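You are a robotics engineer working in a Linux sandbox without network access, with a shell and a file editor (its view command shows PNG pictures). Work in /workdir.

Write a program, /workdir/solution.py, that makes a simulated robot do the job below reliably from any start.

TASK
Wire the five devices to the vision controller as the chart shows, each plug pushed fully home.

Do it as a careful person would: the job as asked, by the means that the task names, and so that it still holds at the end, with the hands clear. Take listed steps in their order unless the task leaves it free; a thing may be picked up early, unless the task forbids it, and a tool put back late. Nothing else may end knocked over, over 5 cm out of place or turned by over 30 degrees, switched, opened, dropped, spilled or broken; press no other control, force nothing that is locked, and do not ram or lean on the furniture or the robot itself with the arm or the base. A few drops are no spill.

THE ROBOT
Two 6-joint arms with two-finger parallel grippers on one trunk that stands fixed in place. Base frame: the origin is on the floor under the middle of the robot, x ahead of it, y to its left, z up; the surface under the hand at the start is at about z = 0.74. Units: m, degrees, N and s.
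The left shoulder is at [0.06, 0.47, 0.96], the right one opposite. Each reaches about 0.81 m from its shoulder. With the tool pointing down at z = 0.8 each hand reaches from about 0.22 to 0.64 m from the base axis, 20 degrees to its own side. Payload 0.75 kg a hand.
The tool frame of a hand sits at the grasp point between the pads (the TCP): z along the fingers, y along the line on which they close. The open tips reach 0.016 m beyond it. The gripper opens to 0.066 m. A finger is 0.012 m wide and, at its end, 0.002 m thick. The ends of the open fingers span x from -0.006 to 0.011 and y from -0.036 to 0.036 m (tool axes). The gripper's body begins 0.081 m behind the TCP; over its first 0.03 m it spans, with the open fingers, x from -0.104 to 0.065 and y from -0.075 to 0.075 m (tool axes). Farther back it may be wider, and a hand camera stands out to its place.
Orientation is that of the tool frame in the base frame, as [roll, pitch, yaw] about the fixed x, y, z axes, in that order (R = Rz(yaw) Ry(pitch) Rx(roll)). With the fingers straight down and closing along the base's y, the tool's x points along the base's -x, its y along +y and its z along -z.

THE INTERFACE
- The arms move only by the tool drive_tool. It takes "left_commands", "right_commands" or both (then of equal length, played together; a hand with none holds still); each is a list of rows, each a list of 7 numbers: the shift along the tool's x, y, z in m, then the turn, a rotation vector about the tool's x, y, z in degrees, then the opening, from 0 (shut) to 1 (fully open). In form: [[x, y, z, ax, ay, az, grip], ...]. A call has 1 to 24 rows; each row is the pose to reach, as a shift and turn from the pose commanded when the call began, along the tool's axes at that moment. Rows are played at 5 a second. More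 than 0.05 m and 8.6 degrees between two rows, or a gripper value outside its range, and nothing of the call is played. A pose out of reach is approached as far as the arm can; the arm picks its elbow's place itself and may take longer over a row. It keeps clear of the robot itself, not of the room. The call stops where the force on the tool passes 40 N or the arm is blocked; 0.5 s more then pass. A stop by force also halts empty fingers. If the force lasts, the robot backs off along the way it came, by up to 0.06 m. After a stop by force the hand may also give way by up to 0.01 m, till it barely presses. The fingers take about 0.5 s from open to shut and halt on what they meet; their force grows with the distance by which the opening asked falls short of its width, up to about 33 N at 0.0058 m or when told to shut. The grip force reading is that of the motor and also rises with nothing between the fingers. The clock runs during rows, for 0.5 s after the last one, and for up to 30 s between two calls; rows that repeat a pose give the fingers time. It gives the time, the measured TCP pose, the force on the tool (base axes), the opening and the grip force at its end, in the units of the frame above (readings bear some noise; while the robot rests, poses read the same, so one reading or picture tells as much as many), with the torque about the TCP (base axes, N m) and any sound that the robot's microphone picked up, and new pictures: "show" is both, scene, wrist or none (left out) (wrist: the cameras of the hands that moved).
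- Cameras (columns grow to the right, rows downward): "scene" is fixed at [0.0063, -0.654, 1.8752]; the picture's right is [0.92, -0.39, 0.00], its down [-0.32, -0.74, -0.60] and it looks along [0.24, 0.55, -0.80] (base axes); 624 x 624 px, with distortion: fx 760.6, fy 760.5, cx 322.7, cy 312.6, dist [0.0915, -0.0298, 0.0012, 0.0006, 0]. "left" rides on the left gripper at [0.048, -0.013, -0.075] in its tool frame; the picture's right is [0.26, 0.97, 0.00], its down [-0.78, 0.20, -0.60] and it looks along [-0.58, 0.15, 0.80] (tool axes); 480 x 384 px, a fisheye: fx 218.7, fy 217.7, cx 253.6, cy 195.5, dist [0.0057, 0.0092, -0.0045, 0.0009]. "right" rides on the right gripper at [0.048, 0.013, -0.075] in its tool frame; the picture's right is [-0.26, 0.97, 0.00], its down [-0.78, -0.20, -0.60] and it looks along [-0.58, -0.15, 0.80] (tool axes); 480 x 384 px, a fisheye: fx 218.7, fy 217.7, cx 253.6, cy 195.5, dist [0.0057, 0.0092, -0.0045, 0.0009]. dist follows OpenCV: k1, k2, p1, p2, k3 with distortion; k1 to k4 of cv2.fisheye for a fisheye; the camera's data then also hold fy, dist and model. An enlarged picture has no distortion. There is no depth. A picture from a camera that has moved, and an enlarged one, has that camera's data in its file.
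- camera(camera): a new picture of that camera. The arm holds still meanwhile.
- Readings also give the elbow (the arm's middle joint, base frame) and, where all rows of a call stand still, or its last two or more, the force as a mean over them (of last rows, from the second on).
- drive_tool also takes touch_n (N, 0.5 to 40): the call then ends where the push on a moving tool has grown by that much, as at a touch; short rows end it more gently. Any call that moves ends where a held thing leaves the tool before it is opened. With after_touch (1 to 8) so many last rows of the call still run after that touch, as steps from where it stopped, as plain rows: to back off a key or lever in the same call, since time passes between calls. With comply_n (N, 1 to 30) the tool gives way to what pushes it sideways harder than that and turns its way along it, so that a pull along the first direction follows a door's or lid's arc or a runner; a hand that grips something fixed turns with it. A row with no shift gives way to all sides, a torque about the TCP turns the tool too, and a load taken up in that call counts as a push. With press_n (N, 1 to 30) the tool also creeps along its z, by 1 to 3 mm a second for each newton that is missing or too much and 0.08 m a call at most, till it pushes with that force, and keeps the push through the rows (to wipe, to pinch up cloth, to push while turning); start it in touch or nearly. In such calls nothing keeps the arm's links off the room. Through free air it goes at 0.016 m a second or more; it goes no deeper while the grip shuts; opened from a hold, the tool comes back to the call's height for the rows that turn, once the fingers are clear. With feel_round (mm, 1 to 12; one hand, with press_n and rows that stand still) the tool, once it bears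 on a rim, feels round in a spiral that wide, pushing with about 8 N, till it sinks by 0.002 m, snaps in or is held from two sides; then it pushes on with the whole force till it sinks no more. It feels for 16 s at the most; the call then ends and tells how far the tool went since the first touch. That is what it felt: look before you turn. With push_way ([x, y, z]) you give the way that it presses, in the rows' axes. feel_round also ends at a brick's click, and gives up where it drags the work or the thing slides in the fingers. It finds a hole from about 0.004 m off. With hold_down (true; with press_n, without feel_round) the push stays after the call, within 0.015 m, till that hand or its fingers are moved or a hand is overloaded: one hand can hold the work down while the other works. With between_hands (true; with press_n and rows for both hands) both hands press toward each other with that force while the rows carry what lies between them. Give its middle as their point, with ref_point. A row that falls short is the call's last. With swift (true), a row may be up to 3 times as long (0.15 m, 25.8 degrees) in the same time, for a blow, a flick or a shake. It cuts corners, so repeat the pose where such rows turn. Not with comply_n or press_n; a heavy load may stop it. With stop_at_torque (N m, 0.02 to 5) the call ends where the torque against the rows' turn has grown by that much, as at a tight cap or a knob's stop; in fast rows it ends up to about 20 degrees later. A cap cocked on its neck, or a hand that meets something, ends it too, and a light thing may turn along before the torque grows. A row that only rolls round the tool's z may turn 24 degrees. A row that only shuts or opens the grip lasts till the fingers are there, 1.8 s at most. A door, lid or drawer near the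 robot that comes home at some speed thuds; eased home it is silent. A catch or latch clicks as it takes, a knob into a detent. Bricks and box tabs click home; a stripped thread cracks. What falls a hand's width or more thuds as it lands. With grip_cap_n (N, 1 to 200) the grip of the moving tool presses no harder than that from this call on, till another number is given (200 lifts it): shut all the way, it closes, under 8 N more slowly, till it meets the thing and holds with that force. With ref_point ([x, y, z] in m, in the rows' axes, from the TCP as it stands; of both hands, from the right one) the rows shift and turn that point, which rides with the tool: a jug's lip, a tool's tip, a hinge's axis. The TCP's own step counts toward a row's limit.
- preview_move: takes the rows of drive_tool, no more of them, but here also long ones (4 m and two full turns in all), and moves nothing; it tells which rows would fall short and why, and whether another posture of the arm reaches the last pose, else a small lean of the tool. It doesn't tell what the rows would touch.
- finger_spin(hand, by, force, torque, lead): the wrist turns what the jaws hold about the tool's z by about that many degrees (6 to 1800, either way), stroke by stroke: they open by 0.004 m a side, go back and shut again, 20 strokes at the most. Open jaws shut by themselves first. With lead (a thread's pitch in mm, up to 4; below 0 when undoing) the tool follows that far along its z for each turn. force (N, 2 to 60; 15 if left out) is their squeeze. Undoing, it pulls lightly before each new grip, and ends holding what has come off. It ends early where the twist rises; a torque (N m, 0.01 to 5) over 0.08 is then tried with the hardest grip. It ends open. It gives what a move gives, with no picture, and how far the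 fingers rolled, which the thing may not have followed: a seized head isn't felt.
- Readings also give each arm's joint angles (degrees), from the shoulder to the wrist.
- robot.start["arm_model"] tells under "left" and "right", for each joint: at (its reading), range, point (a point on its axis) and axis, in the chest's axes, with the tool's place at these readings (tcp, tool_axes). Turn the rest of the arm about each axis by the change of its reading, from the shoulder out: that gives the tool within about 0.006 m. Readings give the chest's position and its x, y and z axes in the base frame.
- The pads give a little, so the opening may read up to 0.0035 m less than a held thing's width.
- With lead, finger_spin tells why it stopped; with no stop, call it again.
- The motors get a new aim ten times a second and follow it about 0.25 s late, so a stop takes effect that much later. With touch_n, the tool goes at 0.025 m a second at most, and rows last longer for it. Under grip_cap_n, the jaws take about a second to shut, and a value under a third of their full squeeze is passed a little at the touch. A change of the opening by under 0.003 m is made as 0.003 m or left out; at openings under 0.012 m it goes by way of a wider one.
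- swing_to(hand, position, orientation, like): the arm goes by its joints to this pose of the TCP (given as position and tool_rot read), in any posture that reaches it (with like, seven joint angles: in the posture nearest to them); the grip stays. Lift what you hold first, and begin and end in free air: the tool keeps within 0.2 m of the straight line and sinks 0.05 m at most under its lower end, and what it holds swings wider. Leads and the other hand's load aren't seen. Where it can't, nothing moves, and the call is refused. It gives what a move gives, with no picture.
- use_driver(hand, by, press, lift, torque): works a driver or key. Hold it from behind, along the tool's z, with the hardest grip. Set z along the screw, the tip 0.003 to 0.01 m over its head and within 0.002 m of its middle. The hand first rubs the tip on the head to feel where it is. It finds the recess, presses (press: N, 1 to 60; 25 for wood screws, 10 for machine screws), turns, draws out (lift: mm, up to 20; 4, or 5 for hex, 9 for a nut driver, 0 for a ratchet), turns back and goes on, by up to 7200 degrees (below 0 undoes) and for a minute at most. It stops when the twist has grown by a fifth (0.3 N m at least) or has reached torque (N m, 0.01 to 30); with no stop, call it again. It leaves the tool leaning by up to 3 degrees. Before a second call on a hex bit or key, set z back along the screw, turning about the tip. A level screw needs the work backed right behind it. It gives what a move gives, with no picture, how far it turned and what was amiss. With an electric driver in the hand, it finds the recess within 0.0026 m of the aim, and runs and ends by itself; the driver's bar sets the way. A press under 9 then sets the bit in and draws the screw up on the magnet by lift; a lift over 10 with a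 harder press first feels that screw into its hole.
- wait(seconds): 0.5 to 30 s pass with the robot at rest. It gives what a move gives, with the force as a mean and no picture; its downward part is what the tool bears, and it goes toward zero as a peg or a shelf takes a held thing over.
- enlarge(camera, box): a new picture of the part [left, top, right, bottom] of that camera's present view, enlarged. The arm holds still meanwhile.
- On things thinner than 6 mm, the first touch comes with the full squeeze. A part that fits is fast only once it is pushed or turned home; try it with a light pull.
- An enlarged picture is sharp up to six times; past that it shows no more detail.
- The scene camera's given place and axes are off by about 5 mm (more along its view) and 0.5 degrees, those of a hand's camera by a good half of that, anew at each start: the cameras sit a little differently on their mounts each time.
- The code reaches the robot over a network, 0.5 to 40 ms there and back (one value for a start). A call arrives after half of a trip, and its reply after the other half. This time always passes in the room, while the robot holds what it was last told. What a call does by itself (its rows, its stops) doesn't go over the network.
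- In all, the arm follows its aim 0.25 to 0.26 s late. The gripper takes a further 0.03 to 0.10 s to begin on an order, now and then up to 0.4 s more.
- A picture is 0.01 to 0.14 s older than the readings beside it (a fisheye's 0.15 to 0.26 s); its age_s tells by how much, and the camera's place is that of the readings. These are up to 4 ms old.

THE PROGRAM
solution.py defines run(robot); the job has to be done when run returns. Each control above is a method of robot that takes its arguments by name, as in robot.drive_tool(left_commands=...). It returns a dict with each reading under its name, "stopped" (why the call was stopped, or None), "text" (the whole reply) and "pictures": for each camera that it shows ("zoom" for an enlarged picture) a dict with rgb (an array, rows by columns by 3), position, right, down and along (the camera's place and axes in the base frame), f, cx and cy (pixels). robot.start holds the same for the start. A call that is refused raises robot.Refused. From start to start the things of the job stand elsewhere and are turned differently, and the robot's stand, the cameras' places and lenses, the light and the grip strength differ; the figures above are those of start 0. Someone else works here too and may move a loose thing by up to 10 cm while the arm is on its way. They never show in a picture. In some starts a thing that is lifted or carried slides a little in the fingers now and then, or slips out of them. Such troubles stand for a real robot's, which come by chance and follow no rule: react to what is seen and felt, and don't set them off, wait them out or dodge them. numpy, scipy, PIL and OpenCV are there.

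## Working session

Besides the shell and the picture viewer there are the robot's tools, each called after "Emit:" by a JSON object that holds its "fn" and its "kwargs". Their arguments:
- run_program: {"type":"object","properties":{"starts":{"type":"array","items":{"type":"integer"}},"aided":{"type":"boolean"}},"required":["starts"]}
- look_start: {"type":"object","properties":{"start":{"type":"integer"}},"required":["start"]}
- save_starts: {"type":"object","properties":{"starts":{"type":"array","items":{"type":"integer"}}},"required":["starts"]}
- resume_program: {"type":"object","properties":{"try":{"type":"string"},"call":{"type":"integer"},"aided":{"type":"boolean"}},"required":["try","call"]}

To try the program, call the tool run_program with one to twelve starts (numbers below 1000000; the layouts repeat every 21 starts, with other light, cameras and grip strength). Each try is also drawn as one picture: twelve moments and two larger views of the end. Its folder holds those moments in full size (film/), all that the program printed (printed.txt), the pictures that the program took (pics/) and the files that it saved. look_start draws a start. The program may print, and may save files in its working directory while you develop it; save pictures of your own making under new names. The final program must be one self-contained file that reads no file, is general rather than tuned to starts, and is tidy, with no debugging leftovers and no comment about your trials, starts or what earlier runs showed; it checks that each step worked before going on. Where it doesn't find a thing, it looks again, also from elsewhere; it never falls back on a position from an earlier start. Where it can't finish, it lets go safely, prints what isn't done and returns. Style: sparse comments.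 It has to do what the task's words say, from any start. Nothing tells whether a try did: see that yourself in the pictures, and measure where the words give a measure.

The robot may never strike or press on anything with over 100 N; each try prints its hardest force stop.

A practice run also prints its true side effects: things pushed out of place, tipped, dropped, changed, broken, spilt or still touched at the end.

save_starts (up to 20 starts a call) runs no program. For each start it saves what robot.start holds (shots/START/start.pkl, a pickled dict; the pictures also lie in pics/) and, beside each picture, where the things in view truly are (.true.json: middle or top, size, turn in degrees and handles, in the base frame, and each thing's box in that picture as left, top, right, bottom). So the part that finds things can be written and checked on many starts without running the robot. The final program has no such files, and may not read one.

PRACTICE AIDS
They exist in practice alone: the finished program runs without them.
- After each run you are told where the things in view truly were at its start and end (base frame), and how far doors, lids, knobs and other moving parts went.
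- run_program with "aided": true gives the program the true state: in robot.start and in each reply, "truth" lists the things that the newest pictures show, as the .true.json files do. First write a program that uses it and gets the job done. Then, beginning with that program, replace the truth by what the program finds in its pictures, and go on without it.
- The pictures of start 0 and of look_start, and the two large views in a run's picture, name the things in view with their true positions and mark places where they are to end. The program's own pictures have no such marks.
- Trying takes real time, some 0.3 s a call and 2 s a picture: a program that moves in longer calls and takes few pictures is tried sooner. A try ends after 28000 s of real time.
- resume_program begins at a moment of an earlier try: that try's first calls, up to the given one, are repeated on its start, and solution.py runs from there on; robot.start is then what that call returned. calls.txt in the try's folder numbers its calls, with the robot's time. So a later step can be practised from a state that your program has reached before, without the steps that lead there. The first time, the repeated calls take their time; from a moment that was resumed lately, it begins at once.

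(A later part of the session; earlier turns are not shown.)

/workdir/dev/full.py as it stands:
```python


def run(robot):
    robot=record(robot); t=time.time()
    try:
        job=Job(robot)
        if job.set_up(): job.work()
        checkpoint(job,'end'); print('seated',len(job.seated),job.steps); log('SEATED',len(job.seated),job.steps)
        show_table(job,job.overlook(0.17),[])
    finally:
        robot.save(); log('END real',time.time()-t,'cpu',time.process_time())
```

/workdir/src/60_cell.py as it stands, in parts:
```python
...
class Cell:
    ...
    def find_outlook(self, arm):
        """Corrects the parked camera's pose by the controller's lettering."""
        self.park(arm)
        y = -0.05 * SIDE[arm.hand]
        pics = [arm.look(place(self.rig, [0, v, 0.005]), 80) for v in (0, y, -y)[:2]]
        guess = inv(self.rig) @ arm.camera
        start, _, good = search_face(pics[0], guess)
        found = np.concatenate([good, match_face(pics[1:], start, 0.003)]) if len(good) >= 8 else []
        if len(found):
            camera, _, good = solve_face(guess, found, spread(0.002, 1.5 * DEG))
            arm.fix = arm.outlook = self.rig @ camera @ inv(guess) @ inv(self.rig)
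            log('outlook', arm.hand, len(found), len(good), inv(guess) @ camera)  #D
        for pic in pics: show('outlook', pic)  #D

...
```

```bash
cd /workdir && cat src/80_job.py; cat src/21_face.py; cut -c1-200 src/20_glyphs.py
```

```text
# ---------------------------------------------------------------- plugging in

class Plugging(Bench):

    def align(self, arm, kind, held, y, belief):
        """Looks between the fingers: corrects the arm's pose by the lettering and the plug's by its outline."""
        pic = arm.look((place(self.rig, [0, y, 0.016]) + place(arm.pose @ held, kind.middle)) / 2, 140)
        guess = inv(self.rig) @ arm.camera
        if belief is None:
            prior = spread(0.003, 0.5 * DEG)
        else:
            step = inv(guess) @ belief[0]
            drift = 0.2 * MM + 0.015 * np.linalg.norm(step[:3, 3])
            prior = np.linalg.inv(adjoint(step) @ np.linalg.inv(belief[1]) @ adjoint(step).T + np.linalg.inv(spread(drift, 0.1 * DEG)))
        camera, info, good = fit_face([pic], guess, prior, (0.006, 0.002, 0.0012))
        before = arm.pose @ held @ shift(kind.tip)  #D
        arm.fix = self.rig @ camera @ inv(arm.mount) @ inv(arm.model(arm.q))
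        log('face', len(good), (arm.pose @ held @ shift(kind.tip) - before)[:3, 3] * 1000)  #D
        return self.refit(arm, pic, kind, held), (camera, prior + info)

    def refit(self, arm, pic, kind, held):
        """The plug's pose in the fingers, or None where they have lost it."""
        if arm.width < kind.height - 0.004:
            return None
        fits = [fit_plug(arm, pic, kind, arm.pose @ held, spread((0.002, 0.0005, 0.0015), np.array([2, 4, 1]) * DEG), (12, 8, 5, 3, 3))]
        if fits[0][1] < 0.7:
            fits += [fit_plug(arm, pic, kind, arm.pose @ held @ shift(x) @ turn(1, a * DEG),
                              spread((0.004, 0.0007, 0.003), np.array([3, 10, 2]) * DEG), (24, 16, 8, 5, 3, 3))
                     for x in (-0.003, 0.003) for a in (-10, 10)]
        P, share = max(fits, key=lambda f: f[1])
        log('held', share, inv(held) @ inv(arm.pose) @ P)  #D
        return inv(arm.pose) @ P if share > 0.4 else held

    def push(self, arm, T, newtons):
        """Heads for T along the sockets' axis, ready to bear that force."""
        q = arm.posture(T)
        if q is None:
            return False
        along, across = self.rig[:3, 0], self.rig[:3, 1]
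        lever = jacobian(arm.hand, q)[:, 0]
        torque = newtons * along @ lever
        sideways = (np.clip(torque, -6.3, 6.3) - torque) / (across @ lever)
        return arm.follow([q], step=0.012, force=newtons * along + sideways * across)

    def tip(self, arm, kind, held, y):
        """Where the held plug's tip is in the frame of the socket at y."""
        return place(inv(self.socket(y)) @ arm.pose @ held, [kind.tip, 0, 0])

    def press_home(self, arm, kind, held, y):
        """Pushes a plug that has entered its socket harder and harder until it snaps in."""
        heard = len(self.heard)
        for newtons in (6, 10, 13, 16, 19, 22, 25, 28):
            depth = self.tip(arm, kind, held, y)[0]
            ahead = self.rig[:3, 0] * np.clip(kind.tip + MM - depth, 0, 0.004)
            moved = self.push(arm, frame(None, ahead) @ arm.pose, newtons)
            log('push', newtons, self.tip(arm, kind, held, y) * 1000, arm.force)  #D
            if not moved or self.heard[heard:] or np.linalg.norm(self.tip(arm, kind, held, y)[1:]) > 0.004 or np.linalg.norm(arm.force) > 35:
                break
        arm.move(arm.pose, step=0.02, force=np.zeros(3))
        log('relax', self.tip(arm, kind, held, y) * 1000, arm.force)  #D
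        return 'snap' in self.heard[heard:] or 'click' in self.heard[heard:]

    def insert(self, arm, kind, held, y, roll):
        """Plugs the held plug into the socket at y; returns whether it is home, and the grip on it if not."""
        def at(depth, aside=0.0, up=0.0):
            return self.socket(y) @ shift(depth - kind.tip, aside, up) @ turn(0, roll) @ inv(held)

        def tip():
            return self.tip(arm, kind, held, y)

        def state(tag): log(tag, lie(inv(self.socket(y)) @ arm.pose @ held @ shift(kind.tip)), 'F', arm.force, 'w', arm.width * 1000)  #D
        self.travel(arm, at(-0.035, 0, 0.02), step=0.025)
        held, belief = self.align(arm, kind, held, y, None)
        for attempt in range(4):
            if held is None or not self.reaches(arm, at(kind.tip), kind.width, 0):
                break
            arm.anchor()
            arm.move(at(-0.012, 0, 0.001), step=0.012)
            state('near')  #D
            held, belief = self.align(arm, kind, held, y, belief)
            if held is None:
                break
            for depth in (-0.007, -0.003, -0.0015):
                if depth < -0.002 or np.linalg.norm(tip()[1:]) > 0.6 * MM:
                    arm.move(at(depth))
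                    state('at')  #D
            heard = len(self.heard)
            for depth, newtons in ((0.003, 2), (0.005, 4)):
                if tip()[0] < 0.0025:
                    self.push(arm, at(depth), newtons)
                    state('touch')  #D
            if tip()[0] < 0.002:
                way = held[:3, 0].tolist()
                reply = self.call('drive_tool', **{arm.hand + '_commands': [[0] * 7] * 2}, press_n=8, feel_round=3, push_way=way)
                log(reply['text'][:400])  #D
                arm.drift()
                state('felt')  #D
            if 'snap' in self.heard[heard:] or tip()[0] > 0.002 and self.press_home(arm, kind, held, y):
                return True, held
            self.align(arm, kind, held, y, belief)  #D
            state('missed')  #D
            arm.move(at(tip()[0] - 0.008, *tip()[1:]), at(-0.02, 0, 0.002), step=0.008, force=np.zeros(3))
        return False, held

    def gap(self, arm, kind, y):
        """How far a picture shows the plug standing out of the socket at y; None where it shows no plug there."""
        pic = arm.look(place(self.rig, [-0.01, y, 0.003]), 170)
        camera, _, good = fit_face([pic], inv(self.rig) @ arm.camera, spread(0.004, 0.7 * DEG), (0.005, 0.002, 0.0012))
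        arm.fix = self.rig @ camera @ inv(arm.mount) @ inv(arm.model(arm.q))
        fits = []
        for out in (0, kind.tip / 2):
            if not fits or fits[0][1] < 0.8:
                fits.append(fit_plug(arm, pic, kind, self.socket(y) @ shift(-out), spread((0.004, 0.0004, 0.0004), 1.5 * DEG), (16, 8, 5, 3, 3)))
        P, share = max(fits, key=lambda f: f[1])
        log('gap', len(good), share, lie(inv(self.socket(y)) @ P))  #D
        return -(inv(self.socket(y)) @ P)[0, 3] if share > 0.45 else None

    def grips(self, kind, y):
        """The ways to serve the socket at y, best first: (cost, arm, pitch, roll about the plug)."""
        grips = []
        for arm in self.arms.values():
            lever = abs(self.socket(y)[1, 3] - shoulder(arm.hand)[1])
            for pitch in np.arange(15, 41, 5) * DEG:
                for roll in np.array([0, -15, -30] if kind.round else [0]) * DEG * SIDE[arm.hand]:
                    poses = [self.socket(y) @ shift(x, 0, z) @ turn(0, roll) @ grasp(kind, pitch) for x, z in ((0.003, 0), (-0.05, 0.02))]
                    if all(self.reaches(arm, T, kind.width + SPARE) for T in poses):
                        cost = sum(strain(arm.posture(T)) for T in poses) + abs(pitch / DEG - 28) / 15 + abs(roll) * 2 + 5 * lever
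                        grips.append((cost, arm, pitch, roll))
        return sorted(grips, key=lambda g: g[0])

    def confirm(self, arm, kind, y, pitch, roll):
        """From just above a plug in its socket: sees that it is home, and pushes it home if it isn't."""
        for _ in range(3):
            gap = self.gap(arm, kind, y)
            if gap is None or gap < 1.3 * MM:
                return gap is not None
            P = self.socket(y) @ shift(-gap) @ turn(0, roll)
            T = P @ grasp(kind, pitch)
            arm.move(shift(z=0.02) @ T, T, step=0.01, opening=kind.width + SPARE)
            held = squared(inv(arm.pose) @ P)
            arm.grip(0, rows=3)
            self.press_home(arm, kind, held, y)
            self.let_go(arm, kind)
        return False

    def revisit(self, y):
        """Looks at a plug that was home and forgets it where it has come out."""
        kind = self.seated.pop(y)
        _, arm, pitch, roll = self.grips(kind, y)[0]
        arm.fix = np.eye(4)
        self.travel(arm, self.socket(y) @ shift(-0.01, 0, 0.04) @ turn(0, roll) @ grasp(kind, pitch), kind.width + SPARE)
        if self.confirm(arm, kind, y, pitch, roll):
            self.seated[y] = kind


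# ---------------------------------------------------------------- the job

class Job(Plugging):

    def free_sockets(self, kind):
        return [y for y in (DEVICES[kind.device], PORTS[kind.device]) if y not in self.seated]

    def crossing(self, end, ends, y):
        """Whether taking this end to the socket at y would cross the lead's other end."""
        others = [e for e in ends if e is not end and e.seen]
        if not others:
            return False
        on_the_left = (inv(end.plug) @ others[0].plug)[1, 3] < 0
        return on_the_left != (y == max(self.free_sockets(end.kind)))

    def direct(self, ends, handles, grips):
        """The best grasp that serves both to pick a plug up and to plug it in."""
        options = []
        for cost, handle in handles:
            kind = handle.end.kind
            if handle.shape is kind and handle.clear and not handle.lift and handle.back > 0.015 and not handle.covered():
                leans = np.array([0, 10, -10, 20, -20, 30, -30] if kind.round else [0, 8, -8]) * DEG
                for i, y in enumerate(grips):
                    extra = cost + 0.7 * i + self.crossing(handle.end, ends, y)
                    option = self.easiest(handle, [(extra + c + abs(lean) * 6, arm, pitch, lean, roll, y, handle)
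                                                   for c, arm, pitch, roll in grips[y][:10] for lean in leans])
                    options += [option] if option else []
        return min(options, key=lambda o: o[0], default=None)

    def indirect(self, ends, handles, y, takers):
        """The best grasp with which to move an end to a better place, or to roll a plug upright."""
        best, tried = None, 0
        for cost, handle in handles:
            cost += self.crossing(handle.end, ends, y) - 2 * (not handle.end.seen)
            if tried >= 6 or best and cost + 3 > best[0]:
                break
            rolling = self.on_its_side(handle.end) and handle.along < 0.08
            leans = np.array([ROLL, -ROLL]) if rolling else np.array([0, 10, -10, 20, -20, 30, -30]) * DEG
            pitches = np.array([30, 20, 10, 0, -10, -20]) * DEG
            liked = 25 * DEG if handle.shape is not CORD and not handle.lift else 10 * DEG
            for arm in self.arms.values():
                option = self.easiest(handle, [(cost + 2 * abs(p - liked) + 5 * abs(a) * (not rolling), arm, p, a) for p in pitches for a in leans])
                if option:
                    tried += 1
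                    total, _, pitch, lean = option
                    held = inv(handle.tool(pitch, -lean if rolling else lean * (handle.shape is CORD)))
                    price, T = self.resting_place(arm, handle, held, takers)
                    if T is not None and (best is None or total + price < best[0]):
                        best = total + price, arm, pitch, lean, handle, shift(z=0.004 * rolling) @ T
        return best

    def plug_in(self, arm, pitch, lean, roll, y, handle, takers):
        kind = handle.end.kind
        taken = self.pick(arm, handle, pitch, lean)
        if taken is None:
            return False
        arm.move(shift(z=0.035) @ arm.pose, step=0.012, hold=0)
        home, held = self.insert(arm, kind, taken[1], y, roll)
        if held is not None and not home:
            arm.fix = np.eye(4)
            T = self.resting_place(arm, handle, held, takers)[1]
            self.lay(arm, kind, handle.at @ inv(held) if T is None else T)
            return False
        self.let_go(arm, kind)
        if home and self.confirm(arm, kind, y, pitch, roll):
            self.seated[y] = kind
        return y in self.seated

    def relocate(self, arm, pitch, lean, handle, T):
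        taken = self.pick(arm, handle, pitch, lean)
        if taken is None:
            return False
        seen, held = taken
        if seen.shape is not CORD:
            T = T @ inv(handle.tool(pitch, 0)) @ inv(held)
        if seen.covered():
            end = handle.end
            way = np.sign(seen.at[:3, 0] @ end.cord[int(handle.along / CORD_STEP)][:3, 0]) if handle.shape is CORD else 1
            out = frame(None, seen.at[:3, 0] * way * (-0.04 if end.seen else -0.08) + [0, 0, 0.01]) @ arm.pose
            if self.reaches(arm, out, handle.shape.width):
                arm.move(shift(z=0.008) @ arm.pose, out, step=0.012, hold=0)
        arm.move(shift(z=0.035) @ arm.pose, step=0.012, hold=0)
        self.lay(arm, handle.shape, T)
        return True

    def step(self, kind):
        """One move toward this lead's plugs being home."""
        ends = self.loose_ends(kind)
        grips = {y: self.grips(kind, y) for y in self.free_sockets(kind)}
        handles = sorted((h for end in ends for h in self.handles(end)), key=lambda h: h[0])
        plan = self.direct(ends, handles, grips)
        if plan:
            _, arm, pitch, lean, roll, y, handle = plan
            log('PLUG', kind.colour, arm.hand, y, plan[0], lie(handle.at)[[0, 1, 5]], handle.back, np.array([pitch, lean, roll]) / DEG)  #D
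            done = self.plug_in(arm, pitch, lean, roll, y, handle, grips[y])
        else:
            y = next(iter(grips))
            plan = self.indirect(ends, handles, y, grips[y]) if grips[y] else None
            if plan is None:
                log('NO PLAN')  #D
                return
            _, arm, pitch, lean, handle, T = plan
            log('MOVE', kind.colour, arm.hand, plan[0], lie(handle.at)[[0, 1, 5]], 'cord %.3f' % handle.along if handle.shape is CORD else (handle.back, handle.lift), np.array([pitch, lean]) / DEG, 'to', lie(T @ inv(handle.tool(pitch, 0))))  #D
            done = self.relocate(*plan[1:])
        if not done:
            self.failed.append((handle.shape, handle.point))

    def work(self):
        while True:
            if 'pop' in self.heard:
                self.heard = ''
                for y in sorted(self.seated):
                    self.revisit(y)
            pending = [KINDS[c] for c in ORDER if self.free_sockets(KINDS[c]) and self.steps[c] < 16]
            if not pending:
                break
            kind = min(pending, key=lambda k: self.steps[k.colour] // 8)
            checkpoint(self, kind.colour)  #D
            self.steps[kind.colour] += 1
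            self.step(kind)
        for arm in self.arms.values():
            self.park(arm)


ORDER = ('white', 'red', 'blue', 'yellow', 'green')
# word: letter height, height over the socket, left edges of the letters, half size of the socket's outline (mm)
WORDS = {
    'NETWORK': (4.96, 18.16, (-18.28, -13.11, -8.67, -4.44, 2.68, 8.36, 13.52), (6.84, 4.89)),
    'CAMERA': (5.74, 18.16, (-18.1, -12.27, -5.92, 1.1, 6.59, 12.21), (6.84, 4.89)),
    'LIGHT': (7.63, 18.1, (-15.92, -9.25, -6.37, 2.4, 9.83), (3.59,)),
    'TRIGGER': (5.73, 18.19, (-18.59, -13.1, -7.26, -5.14, 1.2, 7.73, 13.25), (2.61,)),
    'READER': (6.03, 18.21, (-17.9, -11.59, -6.31, 0.46, 6.62, 12.47), (7.0, 3.17)),
    'MONITOR': (5.48, 18.05, (-17.94, -11.65, -5.23, 0.47, 2.2, 7.09, 13.32), (8.0, 3.15)),
    'VISIONCONTROLLER': (5.23, -23.93, (-39.66, -34.19, -32.36, -27.2, -25.31, -19.31, -12.08, -6.79, -0.8, 4.23,
                                        9.21, 14.3, 20.29, 24.85, 29.4, 34.39), ()),
}
PORTS = {'NETWORK': 0.11, 'CAMERA': 0.066, 'LIGHT': 0.022, 'TRIGGER': -0.022, 'READER': -0.066, 'MONITOR': -0.11}
DEVICES = {'CAMERA': 0.375, 'LIGHT': 0.28, 'TRIGGER': 0.188, 'READER': -0.195, 'MONITOR': -0.33}
LABELS = [*PORTS.items(), *DEVICES.items(), ('VISIONCONTROLLER', 0.0)]
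SOCKET_Z = 0.782
DOT = 0.1 * MM
drawn = {}


def lettering(word, blur):
    """The word and its socket's outline as an image centred on the socket, DOT to the pixel."""
    if (word, blur) in drawn:
        return drawn[word, blur]
    if blur:
        image = cv2.GaussianBlur(lettering(word, 0), (0, 0), blur)
    else:
        cap, z, edges, outline = WORDS[word]
        nx, nz = (250 if outline else 470), 320
        fine = np.zeros((4 * (2 * nz + 1), 4 * (2 * nx + 1)), np.uint8)
        for letter, x in zip(word, edges):
            loops = [np.array(s.split(), float).reshape(-1, 2) for s in GLYPHS[letter].split(',')]
            loops = [((p - [0, 30]) * cap / 60 + [x, -z]) * 10 + [nx + 0.375, nz + 0.375] for p in loops]
            cv2.fillPoly(fine, [np.round(p * 64).astype(np.int32) for p in loops], 255, cv2.LINE_8, 4)
        image = cv2.resize(fine.astype(np.float32) / 255, None, fx=0.25, fy=0.25, interpolation=cv2.INTER_AREA)
        if outline:
            X, Z = np.meshgrid(np.arange(-nx, nx + 1) / 10, np.arange(-nz, nz + 1) / 10)
            d = np.hypot(X, Z) - outline[0] if len(outline) == 1 else np.maximum(abs(X) - outline[0], abs(Z) - outline[1])
            image += (0.65 * np.exp(-0.5 * (d / 0.25) ** 2)).astype(np.float32)
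    drawn[word, blur] = image
    return image


def face_grid(y, z, ny, nz, step):
    Y, Z = np.meshgrid(y - np.arange(-ny, ny + 1) * step, z - np.arange(-nz, nz + 1) * step)
    return np.stack([0 * Y, Y, Z], -1)


def pattern(word, y, z, ny, nz, step, blur):
    image = lettering(word, round(1.3 ** round(np.log(blur / DOT) / np.log(1.3)), 2))
    uv = ((np.array(image.shape[::-1]) - 1) / 2 - face_grid(y, z, ny, nz, step)[..., 1:] / DOT).astype(np.float32)
    return cv2.remap(image, uv[..., 0], uv[..., 1], cv2.INTER_LINEAR)


def patches(word):
    z, outline = WORDS[word][1] * MM, WORDS[word][3]
    if not outline:
        return [(y * MM, z, 0.005, 0.0038) for y in range(-36, 37, 8)]
    socket = [(0, 0, 0.0055, 0.0055)] if len(outline) == 1 else [(y, 0, 0.0045, 0.007) for y in (-0.006, 0.006)]
    return [(y * MM, z, 0.0045, 0.0055) for y in range(-15, 16, 6)] + socket


def match_patch(pic, rig, word, y0, patch, search):
    """Where a bit of lettering shows: its place on the rig, its ray, its spread and its score."""
    y, z, hy, hz = patch
    X = np.array([0, y0 + y, z])
    v = place(rig, X)
    if v[2] < 0.5 * np.linalg.norm(v) or v @ rig[:3, 0] < 0.35 * np.linalg.norm(v):
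        return None
    uv = pic.project(place(rig, X + np.array([[0, 0, 0], [0, MM, 0], [0, 0, MM], [0, hy, hz], [0, -hy, hz],
                                              [0, hy, -hz], [0, -hy, -hz]])))
    pixel = MM / np.sqrt(np.linalg.norm(uv[1] - uv[0]) * np.linalg.norm(uv[2] - uv[0]))
    if not pic.inside(uv).all() or pixel > 0.9 * MM:
        return None
    step = max(0.15 * MM, 0.6 * pixel)
    ny, nz, n = int(hy / step), int(hz / step), int(search / step) + 2
    seen = pic.sample(place(rig, face_grid(X[1], z, ny + n, nz + n, step)))
    s = cv2.matchTemplate(seen, pattern(word, y, z, ny, nz, step, np.hypot(0.14 * MM, 1.1 * pixel)), cv2.TM_CCOEFF_NORMED)
    j, i = np.unravel_index(s.argmax(), s.shape)
    if min(i, j) == 0 or max(i, j) == 2 * n or s[j, i] < 0.78:
        return None
    s = s[j - 1:j + 2, i - 1:i + 2].astype(float)
    cross = (s[2, 2] + s[0, 0] - s[2, 0] - s[0, 2]) / 4
    curve = -np.array([[s[1] @ [1, -2, 1], cross], [cross, s[:, 1] @ [1, -2, 1]]])
    if np.linalg.eigvalsh(curve)[0] < 1e-4:
        return None
    d = np.clip(np.linalg.solve(curve, np.array([s[1, 2] - s[1, 0], s[2, 1] - s[0, 1]]) / 2), -1, 1) + [i - n, j - n]
    sigma = max(0.04 * MM, 0.2 * pixel) * (1 + 8 * (1 - s[1, 1]))
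    return np.r_[X, unit(place(rig, X - np.r_[0, d] * step)), sigma]


def match_face(pics, camera, search):
    rig, found = inv(camera), []
    for word, y0 in LABELS:
        for patch in patches(word):
            for pic in pics[::-1]:
                m = match_patch(pic, rig, word, y0, patch, search)
                if m is not None:
                    found.append(m)
                    break
    return np.array(found).reshape(-1, 7)


def face_error(camera, found):
    c, d = camera[:3, 3], found[:, 3:6] @ camera[:3, :3].T
    return (c - d * c[0] / d[:, :1] - found[:, :3])[:, 1:] / found[:, 6:]


def solve_face(guess, found, prior):
    """Robust camera pose from the matches, with the information that they give on it."""
    d = np.zeros(6)
    for scale in (100, 30, 10, 5, 3, 2, 2, 2, 2):
        camera = guess @ twist(d)
        e = face_error(camera, found)
        w = np.repeat((1 + (e ** 2).sum(1) / scale ** 2) ** (-1.0 if scale > 3 else -2.0), 2)
        J = np.stack([(face_error(camera @ twist(k * 1e-6), found) - e).ravel() for k in np.eye(6)], 1) / 1e-6
        info = J.T @ (J * w[:, None])
        d -= np.linalg.solve(info + prior, J.T @ (w * e.ravel()) + prior @ d)
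    return guess @ twist(d), info, found[np.linalg.norm(e, axis=1) < 3]


def fit_face(pics, guess, prior, searches=(0.004, 0.0012)):
    camera = guess
    for search in searches:
        found = match_face(pics, camera, search)
        if len(found) < 2:
            return guess, np.zeros((6, 6)), found[:0]
        camera, info, good = solve_face(guess, found, prior)
    return camera, info, good


def search_face(pic, guess):
    """The camera's pose on the rig from a guess that may be some centimetres and degrees off."""
    step, rig, c = 0.6 * MM, inv(guess), guess[:3, 3]
    way = guess[:3, :3] @ pic.rays(np.array(pic.gray.shape[::-1]) / 2)
    middle = np.array([0, *(c - c[0] * way / way[0])[1:]])
    kernel = np.ones((int(pic.f[0] * 0.025) | 1,) * 2, np.uint8)
    ground = cv2.morphologyEx(pic.gray, cv2.MORPH_OPEN, kernel)
    strokes = (np.minimum(pic.gray - ground, 90) * (ground < 130)).astype(np.float32)
    grid = face_grid(0, 0, int(0.12 / step), int(0.08 / step), step)
    grain = np.random.default_rng(0).random(grid.shape[:2], np.float32) * 8
    shapes = {word: pattern(word, 0, 0.018, 35, 9, step, 0.6 * MM) for word in PORTS}
    hits = []
    for scale in np.exp(np.arange(-0.24, 0.25, 0.04)):
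        for angle in np.arange(-9, 10, 3) * DEG:
            points = scale * place(turn(0, angle), grid) + middle
            seen = pic.sample(place(rig, points), strokes) + grain
            for word, shape in shapes.items():
                s = cv2.matchTemplate(seen, shape, cv2.TM_CCOEFF_NORMED)
                j, i = np.unravel_index(s.argmax(), s.shape)
                hits.append((s[j, i], word, scale, angle, points[j + 9, i + 35]))
    best = guess, np.zeros((6, 6)), []
    for _, word, scale, angle, X in sorted(hits, key=lambda h: -h[0])[:10]:
        for y in (y for name, y in LABELS if name == word and abs(y - X[1]) < 0.19):
            start = shift(0, y, 0.018) @ turn(0, -angle) @ frame(guess[:3, :3], (c - X) / scale)
            fit = fit_face([pic], start, spread(0.02, 0.2), (0.005, 0.003, 0.0012))
            if len(fit[2]) > len(best[2]):
                best = fit
        if len(best[2]) >= 20:
            break
    return best


# ---------------------------------------------------------------- the lettered faces of the rig
# Rig frame: origin on the controller's face at socket height, x into the face, y to the left.

GLYPHS = {
    'A': '0 60 22 0 37 0 59 60 46 60 41 45 18 45 13 60, 29 10 21 35 38 35',
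    'C': '30 -1 44 2 52 9 55 16 44 19 39 12 30 9 19 12 13 21 13 37 18 47 30 51 40 48 45 40 56 44 49 55 30 61 12 56 3 47 0 30 3 14 13 3',
    'D': '0 0 22 0 38 3 49 12 53 30 49 46 39 57 24 60 0 60, 13 10 24 10 35 13 40 22 40 37 35 47 24 50 13 50',
    'E': '0 0 47 0 47 10 13 10 13 25 45 25 45 34 13 34 13 50 49 50 49 60 0 60',
    'G': '31 -1 45 2 54 9 57 15 45 18 40 12 31 9 19 12 13 22 13 37 19 48 31 51 40 49 46 46 46 38 32 38 32 29 58 29 58 51 46 58 30 61 13 56 3 46 0 30 3 14 14 3',
    'H': '0 0 13 0 13 24 39 24 39 0 51 0 51 60 39 60 39 34 13 34 13 60 0 60',
    'I': '0 0 13 0 13 60 0 60',
    'K': '0 0 13 0 13 27 40 0 54 0 29 25 56 60 42 60 20 32 13 38 13 60 0 60',
    'L': '0 0 13 0 13 50 45 50 45 60 0 60',
    'M': '0 0 17 0 31 46 44 0 61 0 61 60 50 60 50 11 35 60 26 60 11 11 11 60 0 60',
    'N': '0 0 14 0 40 45 40 0 51 0 51 60 37 60 11 14 11 60 0 60',
    'O': '30 -1 47 3 57 13 61 30 57 46 46 57 30 61 14 57 3 46 0 30 3 13 14 3, 30 9 42 13 48 23 48 37 42 47 30 51 19 47 13 37 13 23 19 13',
    'R': '0 0 30 0 43 2 50 9 52 18 49 29 39 35 55 60 41 60 27 37 13 37 13 60 0 60, 13 10 29 10 37 12 39 18 37 25 29 27 13 27',
    'S': '25 -1 41 2 49 14 37 16 33 10 25 8 16 11 14 16 18 21 40 27 49 35 50 46 43 57 25 61 8 57 0 45 12 43 17 50 26 51 35 49 38 43 34 37 11 31 3 23 2 12 10 2',
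    'T': '0 0 51 0 51 10 32 10 32 60 19 60 19 10 0 10',
    'V': '0 0 13 0 28 48 44 0 57 0 35 60 22 60',
    'W': '0 0 13 0 23 48 34 0 48 0 59 48 69 0 82 0 67 60 52 60 41 13 30 60 16 60',
}
```

View /workdir/start0/pics/000_scene.png

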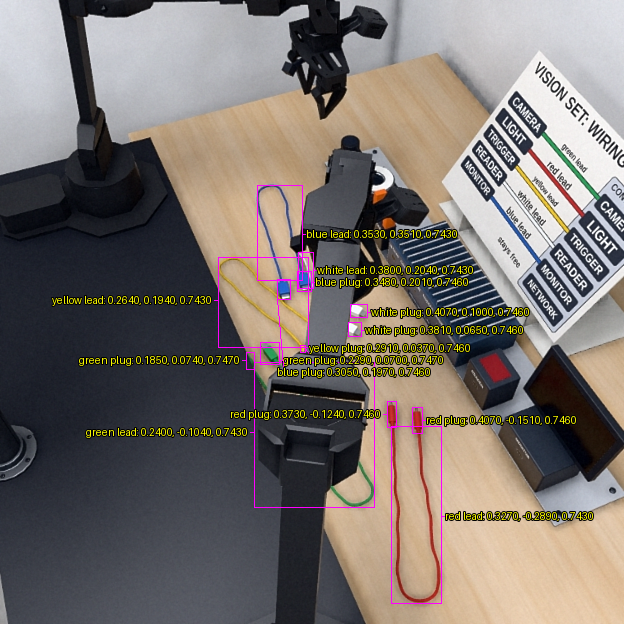

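```bash
cd /workdir && sed -i 's/for v in (0, y, -y)\[:2\]\]/for v in (0, y)]/' src/60_cell.py && python3 build.py dev/full.py && cat dev/rec.py dev/v.py dev/util.py
```

```text
import pickle,numpy as np
class Rec:
    def __init__(s,robot):
        s.r=robot; s.start=robot.start; s.Refused=robot.Refused; s.log=[]; s.n=0
    def __getattr__(s,name):
        f=getattr(s.r,name)
        def g(**kw):
            r=f(**kw); s.n+=1
            s.log.append((s.n,name,kw,{k:v for k,v in r.items() if k!='pictures'},list(r.get('pictures') or {})))
            return r
        return g
    def save(s): pickle.dump(s.log,open('log.pkl','wb'))
# montage of debug pictures: v.py run ncols pattern...
import sys,glob,cv2,numpy as np,os
d=sorted(glob.glob(f'/workdir/runs/{sys.argv[1]}*'))[0]; n=int(sys.argv[2]); F=[]
for p in sys.argv[3:]:
    if '-' in p and p[0].isdigit():
        a,b=map(int,p.split('-')); F+=[f for f in sorted(glob.glob(d+'/d*.jpg')) if a<=int(os.path.basename(f)[1:5])<=b]
    else: F+=sorted(glob.glob(d+'/d%04d_*.jpg'%int(p) if p.isdigit() else d+'/d*_'+p+'*.jpg'))
ims=[]
for f in F[:40]:
    im=cv2.imread(f); im=np.pad(im,((0,max(0,480-im.shape[0])),(0,max(0,480-im.shape[1])),(0,0))); im=cv2.resize(im,(480,480))
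    cv2.putText(im,os.path.basename(f)[1:-4],(4,470),0,0.8,(0,0,0),4); cv2.putText(im,os.path.basename(f)[1:-4],(4,470),0,0.8,(255,255,255),1); ims.append(im)
while len(ims)%n: ims.append(0*ims[0])
im=np.vstack([np.hstack(ims[i:i+n]) for i in range(0,len(ims),n)]); s=min(1,1600/im.shape[1])
cv2.imwrite('/workdir/view/a.png',cv2.resize(im,None,fx=s,fy=s,interpolation=cv2.INTER_AREA))
import sys; sys.path.insert(0,'/workdir/dev')
import pickle,time
from sol import *
np.set_printoptions(precision=2,suppress=True,linewidth=200)
U=np.repeat([1000,1/DEG],3)
def overlay(pic,T,solids,col=(255,0,255),im=None,s=1):
    if im is None: im=cv2.resize(pic.rgb,None,fx=s,fy=s,interpolation=cv2.INTER_CUBIC)
    for S in solids:
        uv=hull(pic,T,S)[1]; cv2.polylines(im,[np.int32(((uv+0.5)*s-0.5)*16)],True,col,1,cv2.LINE_AA,4)
    return im
def montage(ims,n,path='/workdir/view/a.png',w=None,rot=True):
    h0=max(i.shape[0] for i in ims); w0=max(i.shape[1] for i in ims)
    ims=[np.pad(i[::-1,::-1] if rot else i,((0,h0-i.shape[0]),(0,w0-i.shape[1]),(0,0))) for i in ims]
    while len(ims)%n: ims.append(0*ims[0])
    im=np.vstack([np.hstack(ims[i:i+n]) for i in range(0,len(ims),n)])
    if w: im=cv2.resize(im,None,fx=w/im.shape[1],fy=w/im.shape[1],interpolation=cv2.INTER_AREA)
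    cv2.imwrite(path,im[...,::-1])
def rd_pose(r,h): return frame(Rotation.from_euler('xyz',r[h+'_tool_rot'],degrees=True).as_matrix(),r[h+'_position'])
import json,glob
def load(run,n):
    f=glob.glob(f'/workdir/runs/{run}/pics/{n:03d}_*.png')[0]; d=json.load(open(f[:-3]+'json')); d['rgb']=cv2.imread(f)[...,::-1]
    return Picture(d)
def rundir(run): return sorted(glob.glob(f'/workdir/runs/{run}*'))[0]
def calls(run): return {l[0]:l for l in pickle.load(open(rundir(run)+'/log.pkl','rb'))}
def picture(run,call):
    d=rundir(run); F=[f for f in sorted(glob.glob(d+'/pics/*.png'),key=lambda f:int(os.path.basename(f).split('_')[0]))]
    ns=[n for n,l in calls(run).items() for _ in l[4]]; f=F[len(F)-len(ns):][ns.index(call)]
    j=json.load(open(f[:-3]+'json')); j['rgb']=cv2.imread(f)[...,::-1]; return Picture(j)
```

Emit:
{"fn": "run_program", "kwargs": {"starts": [0,1,2,3]}}

```text
start 0: the program ran to its end; ended at 1255 s after 803 calls; force stops 0; side effects: none; picture: runs/016_start0/film.png
truly, at the start (base frame, m): green lead middle [0.24, -0.104, 0.743]; green plug middle [0.185, 0.074, 0.747], turned 11.0 degrees; green plug middle [0.229, 0.07, 0.747], turned 11.0 degrees; red lead middle [0.327, -0.289, 0.743]; red plug middle [0.373, -0.124, 0.746], turned -23.0 degrees; red plug middle [0.407, -0.151, 0.746], turned -23.0 degrees; yellow lead middle [0.264, 0.194, 0.743]; yellow plug middle [0.291, 0.037, 0.746], turned -170.0 degrees; yellow plug middle [0.33, 0.057, 0.746], turned -170.0 degrees; white lead middle [0.38, 0.204, 0.743]; white plug middle [0.381, 0.065, 0.746], turned -143.0 degrees; white plug middle [0.407, 0.1, 0.746], turned -143.0 degrees; blue lead middle [0.353, 0.351, 0.743]; blue plug middle [0.305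, 0.197, 0.746], turned 170.0 degrees; blue plug middle [0.348, 0.201, 0.746], turned 170.0 degrees
truly, at the end (base frame, m): green lead middle [0.283, 0.13, 0.746]; green plug middle [0.239, 0.264, 0.747], turned -22.0 degrees; green plug middle [0.345, 0.336, 0.747], turned -16.0 degrees; red lead middle [0.385, 0.185, 0.757]; red plug middle [0.5, 0.33, 0.781], turned -89.0 degrees; red plug middle [0.501, 0.072, 0.782], turned -90.0 degrees; yellow lead middle [0.374, 0.126, 0.759]; yellow plug middle [0.503, 0.238, 0.782], turned -89.0 degrees; yellow plug middle [0.503, 0.028, 0.782], turned -90.0 degrees; white lead middle [0.359, 0.06, 0.763]; white plug middle [0.302, 0.01, 0.755], turned -97.0 degrees; white plug middle [0.501, -0.016, 0.782], turned -90.0 degrees; blue lead middle [0.356, -0.165, 0.758]; blue plug middle [0.501, -0.28, 0.782], turned -90.0 degrees; blue plug middle [0.501, -0.061, 0.782], turned -88.0 degrees
seated 7 {'green': 16, 'red': 10, 'yellow': 3, 'white': 16, 'blue': 5}

start 1: the program ran to its end; ended at 787 s after 521 calls; force stops 0; side effects: none; picture: runs/016_start1/film.png
truly, at the start (base frame, m): green lead middle [0.245, -0.289, 0.743]; green plug middle [0.208, -0.106, 0.747], turned 5.0 degrees; green plug middle [0.251, -0.114, 0.747], turned 5.0 degrees; red lead middle [0.32, -0.175, 0.743]; red plug middle [0.323, -0.003, 0.746], turned -8.0 degrees; red plug middle [0.363, -0.021, 0.746], turned -8.0 degrees; yellow lead middle [0.268, 0.204, 0.743]; yellow plug middle [0.204, 0.06, 0.746], turned 153.0 degrees; yellow plug middle [0.247, 0.051, 0.746], turned 153.0 degrees; white lead middle [0.489, 0.211, 0.743]; white plug middle [0.458, 0.08, 0.746], turned 164.0 degrees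; white plug middle [0.501, 0.08, 0.746], turned 164.0 degrees; blue lead middle [0.342, 0.291, 0.743]; blue plug middle [0.291, 0.137, 0.746], turned 169.0 degrees; blue plug middle [0.334, 0.141, 0.746], turned 169.0 degrees
truly, at the end (base frame, m): green lead middle [0.333, 0.07, 0.751]; green plug middle [0.362, 0.213, 0.747], turned -170.0 degrees; green plug middle [0.4, 0.252, 0.748], turned 153.0 degrees; red lead middle [0.391, 0.077, 0.757]; red plug middle [0.5, 0.279, 0.782], turned -86.0 degrees; red plug middle [0.501, 0.021, 0.782], turned -87.0 degrees; yellow lead middle [0.359, 0.076, 0.755]; yellow plug middle [0.503, -0.022, 0.782], turned -90.0 degrees; yellow plug middle [0.503, 0.188, 0.782], turned -90.0 degrees; white lead middle [0.403, -0.072, 0.76]; white plug middle [0.501, -0.195, 0.782], turned -92.0 degrees; white plug middle [0.501, -0.066, 0.782], turned -90.0 degrees; blue lead middle [0.417, -0.2, 0.767]; blue plug middle [0.501, -0.109, 0.782], turned -92.0 degrees; blue plug middle [0.501, -0.331, 0.782], turned -88.0 degrees
seated 8 {'green': 16, 'red': 2, 'yellow': 3, 'white': 5, 'blue': 3}

start 2: the program ran to its end; ended at 1465 s after 930 calls; force stops 0; side effects: none; picture: runs/016_start2/film.png
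truly, at the start (base frame, m): green lead middle [0.367, -0.121, 0.743]; green plug middle [0.294, 0.05, 0.747], turned 13.0 degrees; green plug middle [0.338, 0.052, 0.747], turned 16.0 degrees; red lead middle [0.465, -0.219, 0.745]; red plug middle [0.372, -0.12, 0.747], turned -100.0 degrees; red plug middle [0.449, -0.061, 0.747], turned 173.0 degrees; yellow lead middle [0.306, 0.252, 0.744]; yellow plug middle [0.195, 0.131, 0.746], turned 145.0 degrees; yellow plug middle [0.236, 0.12, 0.746], turned 148.0 degrees; white lead middle [0.415, 0.232, 0.744]; white plug middle [0.392, 0.097, 0.746], turned 176.0 degrees; white plug middle [0.433, 0.103, 0.746], turned 178.0 degrees; blue lead middle [0.366, 0.321, 0.745]; blue plug middle [0.325, 0.158, 0.746], turned 166.0 degrees; blue plug middle [0.363, 0.179, 0.746], turned 168.0 degrees
truly, at the end (base frame, m): green lead middle [0.329, 0.089, 0.777]; green plug middle [0.278, 0.175, 0.747], turned -97.0 degrees; green plug middle [0.125, 0.092, 0.703], turned 71.0 degrees; red lead middle [0.422, 0.181, 0.767]; red plug middle [0.501, 0.121, 0.782], turned 92.0 degrees; red plug middle [0.501, 0.379, 0.782], turned 91.0 degrees; yellow lead middle [0.425, 0.121, 0.778]; yellow plug middle [0.502, 0.288, 0.782], turned -89.0 degrees; yellow plug middle [0.503, 0.078, 0.782], turned 91.0 degrees; white lead middle [0.377, -0.012, 0.758]; white plug middle [0.501, -0.095, 0.782], turned -91.0 degrees; white plug middle [0.501, 0.034, 0.782], turned -88.0 degrees; blue lead middle [0.427, -0.062, 0.772]; blue plug middle [0.501, -0.01, 0.781], turned -90.0 degrees; blue plug middle [0.501, -0.229, 0.782], turned -94.0 degrees
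seated 8 {'green': 16, 'red': 16, 'yellow': 8, 'white': 3, 'blue': 10}

start 3: the program ran to its end; ended at 1070 s after 695 calls; force stops 0; side effects: none; picture: runs/016_start3/film.png
truly, at the start (base frame, m): green lead middle [0.32, -0.22, 0.743]; green plug middle [0.194, -0.082, 0.747], turned 36.0 degrees; green plug middle [0.236, -0.067, 0.747], turned 36.0 degrees; red lead middle [0.482, -0.369, 0.743]; red plug middle [0.462, -0.198, 0.746], turned 0.0 degrees; red plug middle [0.505, -0.21, 0.746], turned 0.0 degrees; yellow lead middle [0.276, 0.147, 0.743]; yellow plug middle [0.303, -0.013, 0.746], turned -163.0 degrees; yellow plug middle [0.34, 0.01, 0.746], turned -163.0 degrees; white lead middle [0.487, 0.078, 0.745]; white plug middle [0.451, -0.04, 0.746], turned 146.0 degrees; white plug middle [0.493, -0.053, 0.746], turned 146.0 degrees; blue lead middle [0.441, 0.184, 0.743]; blue plug middle [0.41, 0.025, 0.746], turned 176.0 degrees; blue plug middle [0.453, 0.034, 0.746], turned 176.0 degrees
truly, at the end (base frame, m): green lead middle [0.355, 0.073, 0.756]; green plug middle [0.357, 0.315, 0.747], turned -1.0 degrees; green plug middle [0.376, 0.149, 0.75], turned 21.0 degrees; red lead middle [0.377, 0.092, 0.76]; red plug middle [0.501, 0.279, 0.782], turned -89.0 degrees; red plug middle [0.5, 0.021, 0.781], turned -86.0 degrees; yellow lead middle [0.373, 0.077, 0.758]; yellow plug middle [0.503, 0.188, 0.782], turned -89.0 degrees; yellow plug middle [0.503, -0.022, 0.782], turned -91.0 degrees; white lead middle [0.375, -0.14, 0.758]; white plug middle [0.499, -0.193, 0.781], turned -98.0 degrees; white plug middle [0.501, -0.066, 0.781], turned -90.0 degrees; blue lead middle [0.425, -0.15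, 0.773]; blue plug middle [0.501, -0.11, 0.782], turned -91.0 degrees; blue plug middle [0.501, -0.329, 0.782], turned -92.0 degrees
seated 8 {'green': 16, 'red': 3, 'yellow': 4, 'white': 4, 'blue': 10}
```

```bash
cd /workdir && grep -E "^[0-9]+ (ends|PLUG|MOVE|NO PLAN|outlook|HEARD|STOP|ROLLED|grip|gap|END|missed|rig|cannot|REFUSED)" runs/016_start1/log.txt | cut -c1-210
```

```text
20 rig [517.9 2.7 782.0 0.0 0.0 -0.2] [array([ 0.04,  0.59, -0.56,  1.85,  0.43, -0.19]), array([0., 0., 0., 0., 0., 0.])] [2.4 0.8 1.2 6.6 4.0]
32 rig [516.6 1.1 782.0 0.0 0.0 -0.2] [array([-0.18,  0.64, -0.64,  1.85,  0.54, -0.34]), array([-0.47,  1.11, -1.17, -0.52,  1.78, -2.11])] [2.0 0.8 1.0 7.1 3.9 5.0 2.1 2.6 3.2]
34 outlook left 78 62 [-0.4 -3.8 -0.9 0.0 -0.1 0.5]
38 outlook right 82 81 [2.1 -4.9 -0.5 -0.0 0.4 -0.1]
44 ends white 0.84 0.57 (True, '[458.6 65.9 -100.0]', 50) (True, '[500.6 62.7 -100.0]', 60)
44 MOVE white left 2.92 [458.6 65.9 -100.0] (0.016, 0.0) [20.0 10.0] to [390.0 -90.0 746.0 0.0 0.0 -89.9]
48 cannot reach
56 ends white 0.83 0.54 (True, '[458.6 66.2 -100.0]', 51) (True, '[499.6 61.7 -100.0]', 4)
56 MOVE white left 4.22 [458.6 66.2 -100.0] (0.021, 0.0) [30.0 10.0] to [390.0 -105.0 746.0 0.0 0.0 -89.5]
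64 grip 16.7
73 ends white 0.91 0.65 (True, '[399.0 -109.1 -90.0]', 60) (True, '[503.4 -11.0 -80.0]', 60)
73 PLUG white right -0.195 2.48 [399.0 -109.1 -90.0] 0.016 [20.0 0.0 -0.0]
79 grip 16.7
92 HEARD snap
96 gap 5 0.967 [0.2 -0.1 0.0 0.0 0.1 -0.2]
100 ends white 0.82 (True, '[507.1 -16.6 -30.0]', 60)
100 PLUG white right -0.066 5 [507.1 -16.6 -30.0] 0.016 [30.0 8.0 -0.0]
102 cannot reach
106 ends white 0.84 (True, '[507.1 -16.3 -30.0]', 60)
106 PLUG white right -0.066 6.51 [507.1 -16.3 -30.0] 0.021 [25.0 8.0 -0.0]
112 grip 17.5
124 missed [0.6 5.2 -3.3 -0.1 2.2 2.7] F [-16.1 -0.2 4.6] w 16.7
133 HEARD snap
136 gap 20 0.983 [0.1 0.2 0.0 0.7 0.3 -0.0]
142 ends red 0.87 0.83 (True, '[350.5 -28.5 60.0]', 60) (True, '[369.6 -13.8 80.0]', 60)
142 PLUG red left 0.28 4.66 [350.5 -28.5 60.0] 0.016 [20.0 -20.0 0.0]
148 grip 11.4
162 missed [6.4 -0.0 -4.7 0.2 1.6 1.0] F [-4.6 2.2 4.0] w 11.8
173 missed [1.9 -7.0 -7.1 0.1 1.3 0.1] F [-6.9 4.4 1.3] w 11.8
186 HEARD snap
190 gap 4 0.893 [0.3 -0.2 -0.0 0.0 -0.3 2.0]
194 ends red 0.89 (True, '[509.1 -119.2 20.0]', 60)
194 PLUG red right 0.022 4.21 [509.1 -119.2 20.0] 0.016 [30.0 0.0 15.0]
200 grip 11.8
211 HEARD snap
215 gap 20 0.898 [0.3 -0.2 0.1 0.0 0.1 1.8]
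219 ends blue 0.84 0.80 (True, '[289.6 124.8 -100.0]', 60) (True, '[313.2 134.4 -110.0]', 60)
219 MOVE blue left 3.51 [313.2 134.4 -110.0] (0.021, 0.0) [30.0 0.0] to [330.0 -105.0 746.0 0.0 0.0 -77.3]
225 grip 20.1
234 ends blue 0.90 0.82 (True, '[289.6 125.6 -100.0]', 60) (True, '[325.4 -105.6 -80.0]', 60)
234 PLUG blue right -0.33 1.91 [325.4 -105.6 -80.0] 0.016 [20.0 0.0 -0.0]
240 grip 19.8
254 HEARD snap
258 gap 0 0.623 [3.9 -0.1 0.4 1.2 0.2 0.7]
262 ends blue 0.89 (True, '[277.0 135.5 130.0]', 60)
262 PLUG blue right -0.11 3.56 [277.0 135.5 130.0] 0.016 [30.0 -8.0 -0.0]
268 grip 20.5
288 missed [7.7 -0.4 0.0 -0.3 2.5 -4.2] F [4.0 4.5 0.4] w 20.1
305 missed [5.8 -0.4 -0.1 -0.4 3.0 -6.2] F [-0.1 1.1 -0.6] w 20.1
318 HEARD snap
322 gap 10 0.812 [0.3 -0.0 0.1 0.4 0.4 -0.8]
326 ends yellow 0.81 0.80 (True, '[243.9 43.1 -110.0]', 60) (True, '[199.5 51.2 -120.0]', 60)
326 PLUG yellow left 0.188 1.94 [243.9 43.1 -110.0] 0.016 [25.0 0.0 0.0]
328 cannot reach
332 ends yellow 0.81 0.81 (True, '[243.9 42.8 -110.0]', 60) (True, '[199.5 50.9 -120.0]', 60)
332 PLUG yellow left 0.188 3.53 [243.9 42.8 -110.0] 0.021 [25.0 0.0 0.0]
338 grip 11.4
351 HEARD snap
355 gap 4 1 [0.3 -0.2 0.1 0.0 -0.2 0.0]
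359 ends yellow 0.81 (True, '[204.9 53.3 -110.0]', 60)
359 PLUG yellow left -0.022 5.76 [204.9 53.3 -110.0] 0.016 [30.0 -20.0 -15.0]
365 grip 11.4
378 HEARD snap
382 gap 15 1 [-0.3 -0.0 0.1 0.0 -0.5 0.4]
386 ends green 0.82 0.81 (True, '[207.6 -93.4 100.0]', 60) (True, '[254.0 -100.2 90.0]', 60)
386 MOVE green right 12.3 [207.6 -93.4 100.0] (0.016, 0.0) [20.0 20.0] to [300.0 90.0 747.0 0.0 0.0 84.1]
392 ends green 0.82 0.81 (True, '[207.6 -93.1 100.0]', 60) (True, '[250.6 -101.1 100.0]', 60)
392 MOVE green right 11.7 [250.6 -101.1 100.0] (0.016, 0.0) [30.0 0.0] to [300.0 90.0 747.0 0.0 0.0 89.6]
400 ends green 0.81 0.81 (True, '[207.6 -93.6 100.0]', 60) (True, '[249.6 -100.6 100.0]', 60)
400 MOVE green right 13.8 [207.6 -93.6 100.0] (0.021, 0.0) [20.0 20.0] to [300.0 90.0 747.0 0.0 0.0 84.1]
406 ends green 0.82 0.81 (True, '[206.6 -92.7 100.0]', 60) (True, '[249.6 -101.7 100.0]', 60)
406 MOVE green right 14.3 [249.6 -101.7 100.0] (0.021, 0.0) [20.0 10.0] to [300.0 90.0 747.0 0.0 0.0 69.3]
412 ends green 0.82 0.81 (True, '[207.6 -92.5 100.0]', 60) (True, '[250.6 -101.5 100.0]', 60)
412 MOVE green right 15.5 [207.6 -92.5 100.0] (0.011, 0.0) [20.0 20.0] to [300.0 90.0 747.0 0.0 0.0 84.0]
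418 ends green 0.82 0.81 (True, '[206.6 -92.8 100.0]', 60) (True, '[249.6 -100.8 100.0]', 60)
418 MOVE green right 16 [249.6 -100.8 100.0] (0.011, 0.0) [20.0 10.0] to [300.0 90.0 747.0 0.0 0.0 69.3]
424 ends green 0.82 0.81 (True, '[206.6 -92.7 100.0]', 60) (True, '[249.6 -101.7 100.0]', 60)
424 MOVE green right 15.5 [260.9 -192.9 95.5] cord 0.055 [10.0 0.0] to [276.8 6.4 742.3 0.0 0.0 63.9]
426 cannot reach
430 ends green 0.82 0.82 (True, '[206.6 -92.5 100.0]', 60) (True, '[249.6 -101.5 100.0]', 60)
430 MOVE green right 15 [262.0 -222.7 92.1] cord 0.085 [10.0 0.0] to [293.8 -31.7 742.3 0.0 0.0 83.4]
432 cannot reach
436 ends green 0.82 0.81 (True, '[206.6 -93.0 100.0]', 60) (True, '[249.6 -101.0 100.0]', 60)
436 MOVE green right 16.2 [206.6 -93.0 100.0] (0.009000000000000001, 0.005) [10.0 20.0] to [300.0 90.0 747.0 0.0 0.0 83.8]
442 ends green 0.82 0.81 (True, '[207.6 -93.7 100.0]', 60) (True, '[249.6 -101.7 100.0]', 60)
442 MOVE green right 15.9 [262.1 -212.9 92.0] cord 0.075 [10.0 0.0] to [294.4 -21.7 742.3 0.0 0.0 82.7]
444 cannot reach
448 ends green 0.82 0.82 (True, '[249.6 -100.7 100.0]', 60) (True, '[206.6 -92.7 100.0]', 60)
448 MOVE green right 16.5 [249.6 -100.7 100.0] (0.009000000000000001, 0.005) [10.0 10.0] to [300.0 90.0 747.0 0.0 0.0 69.3]
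454 ends green 0.83 0.81 (True, '[207.6 -93.6 100.0]', 60) (True, '[250.6 -101.6 100.0]', 60)
454 MOVE green right 16.2 [260.0 -182.9 97.3] cord 0.045 [10.0 0.0] to [280.4 15.8 742.3 0.0 0.0 65.7]
456 cannot reach
460 ends green 0.82 0.82 (True, '[206.6 -92.7 100.0]', 60) (True, '[249.6 -101.7 100.0]', 60)
460 MOVE green right 16.8 [265.3 -262.8 98.4] cord 0.125 [10.0 0.0] to [370.1 -38.0 742.3 0.0 0.0 80.4]
465 grip 3.4
475 ends green 0.84 0.83 (True, '[181.2 -101.8 170.0]', 60) (True, '[424.8 30.7 70.0]', 54)
475 MOVE green right 8.79 [262.4 -112.5 169.0] cord 0.045 [10.0 0.0] to [380.3 8.7 742.3 0.0 0.0 79.7]
481 grip 2.7
491 ends green 0.85 0.85 (True, '[427.8 74.6 70.0]', 60) (True, '[394.4 91.2 80.0]', 60)
491 MOVE green left 7.46 [387.1 39.8 84.8] cord 0.015 [10.0 0.0] to [371.9 158.1 742.3 0.0 0.0 89.4]
496 grip 2.7
506 ends green 0.87 0.85 (True, '[373.4 213.0 80.0]', 60) (True, '[478.7 135.2 40.0]', 60)
506 MOVE green left 9.51 [415.8 82.7 37.1] cord 0.045 [10.0 0.0] to [372.7 194.7 742.3 0.0 0.0 64.0]
511 grip 2.7
521 END real 1.41e+03 cpu 103
```

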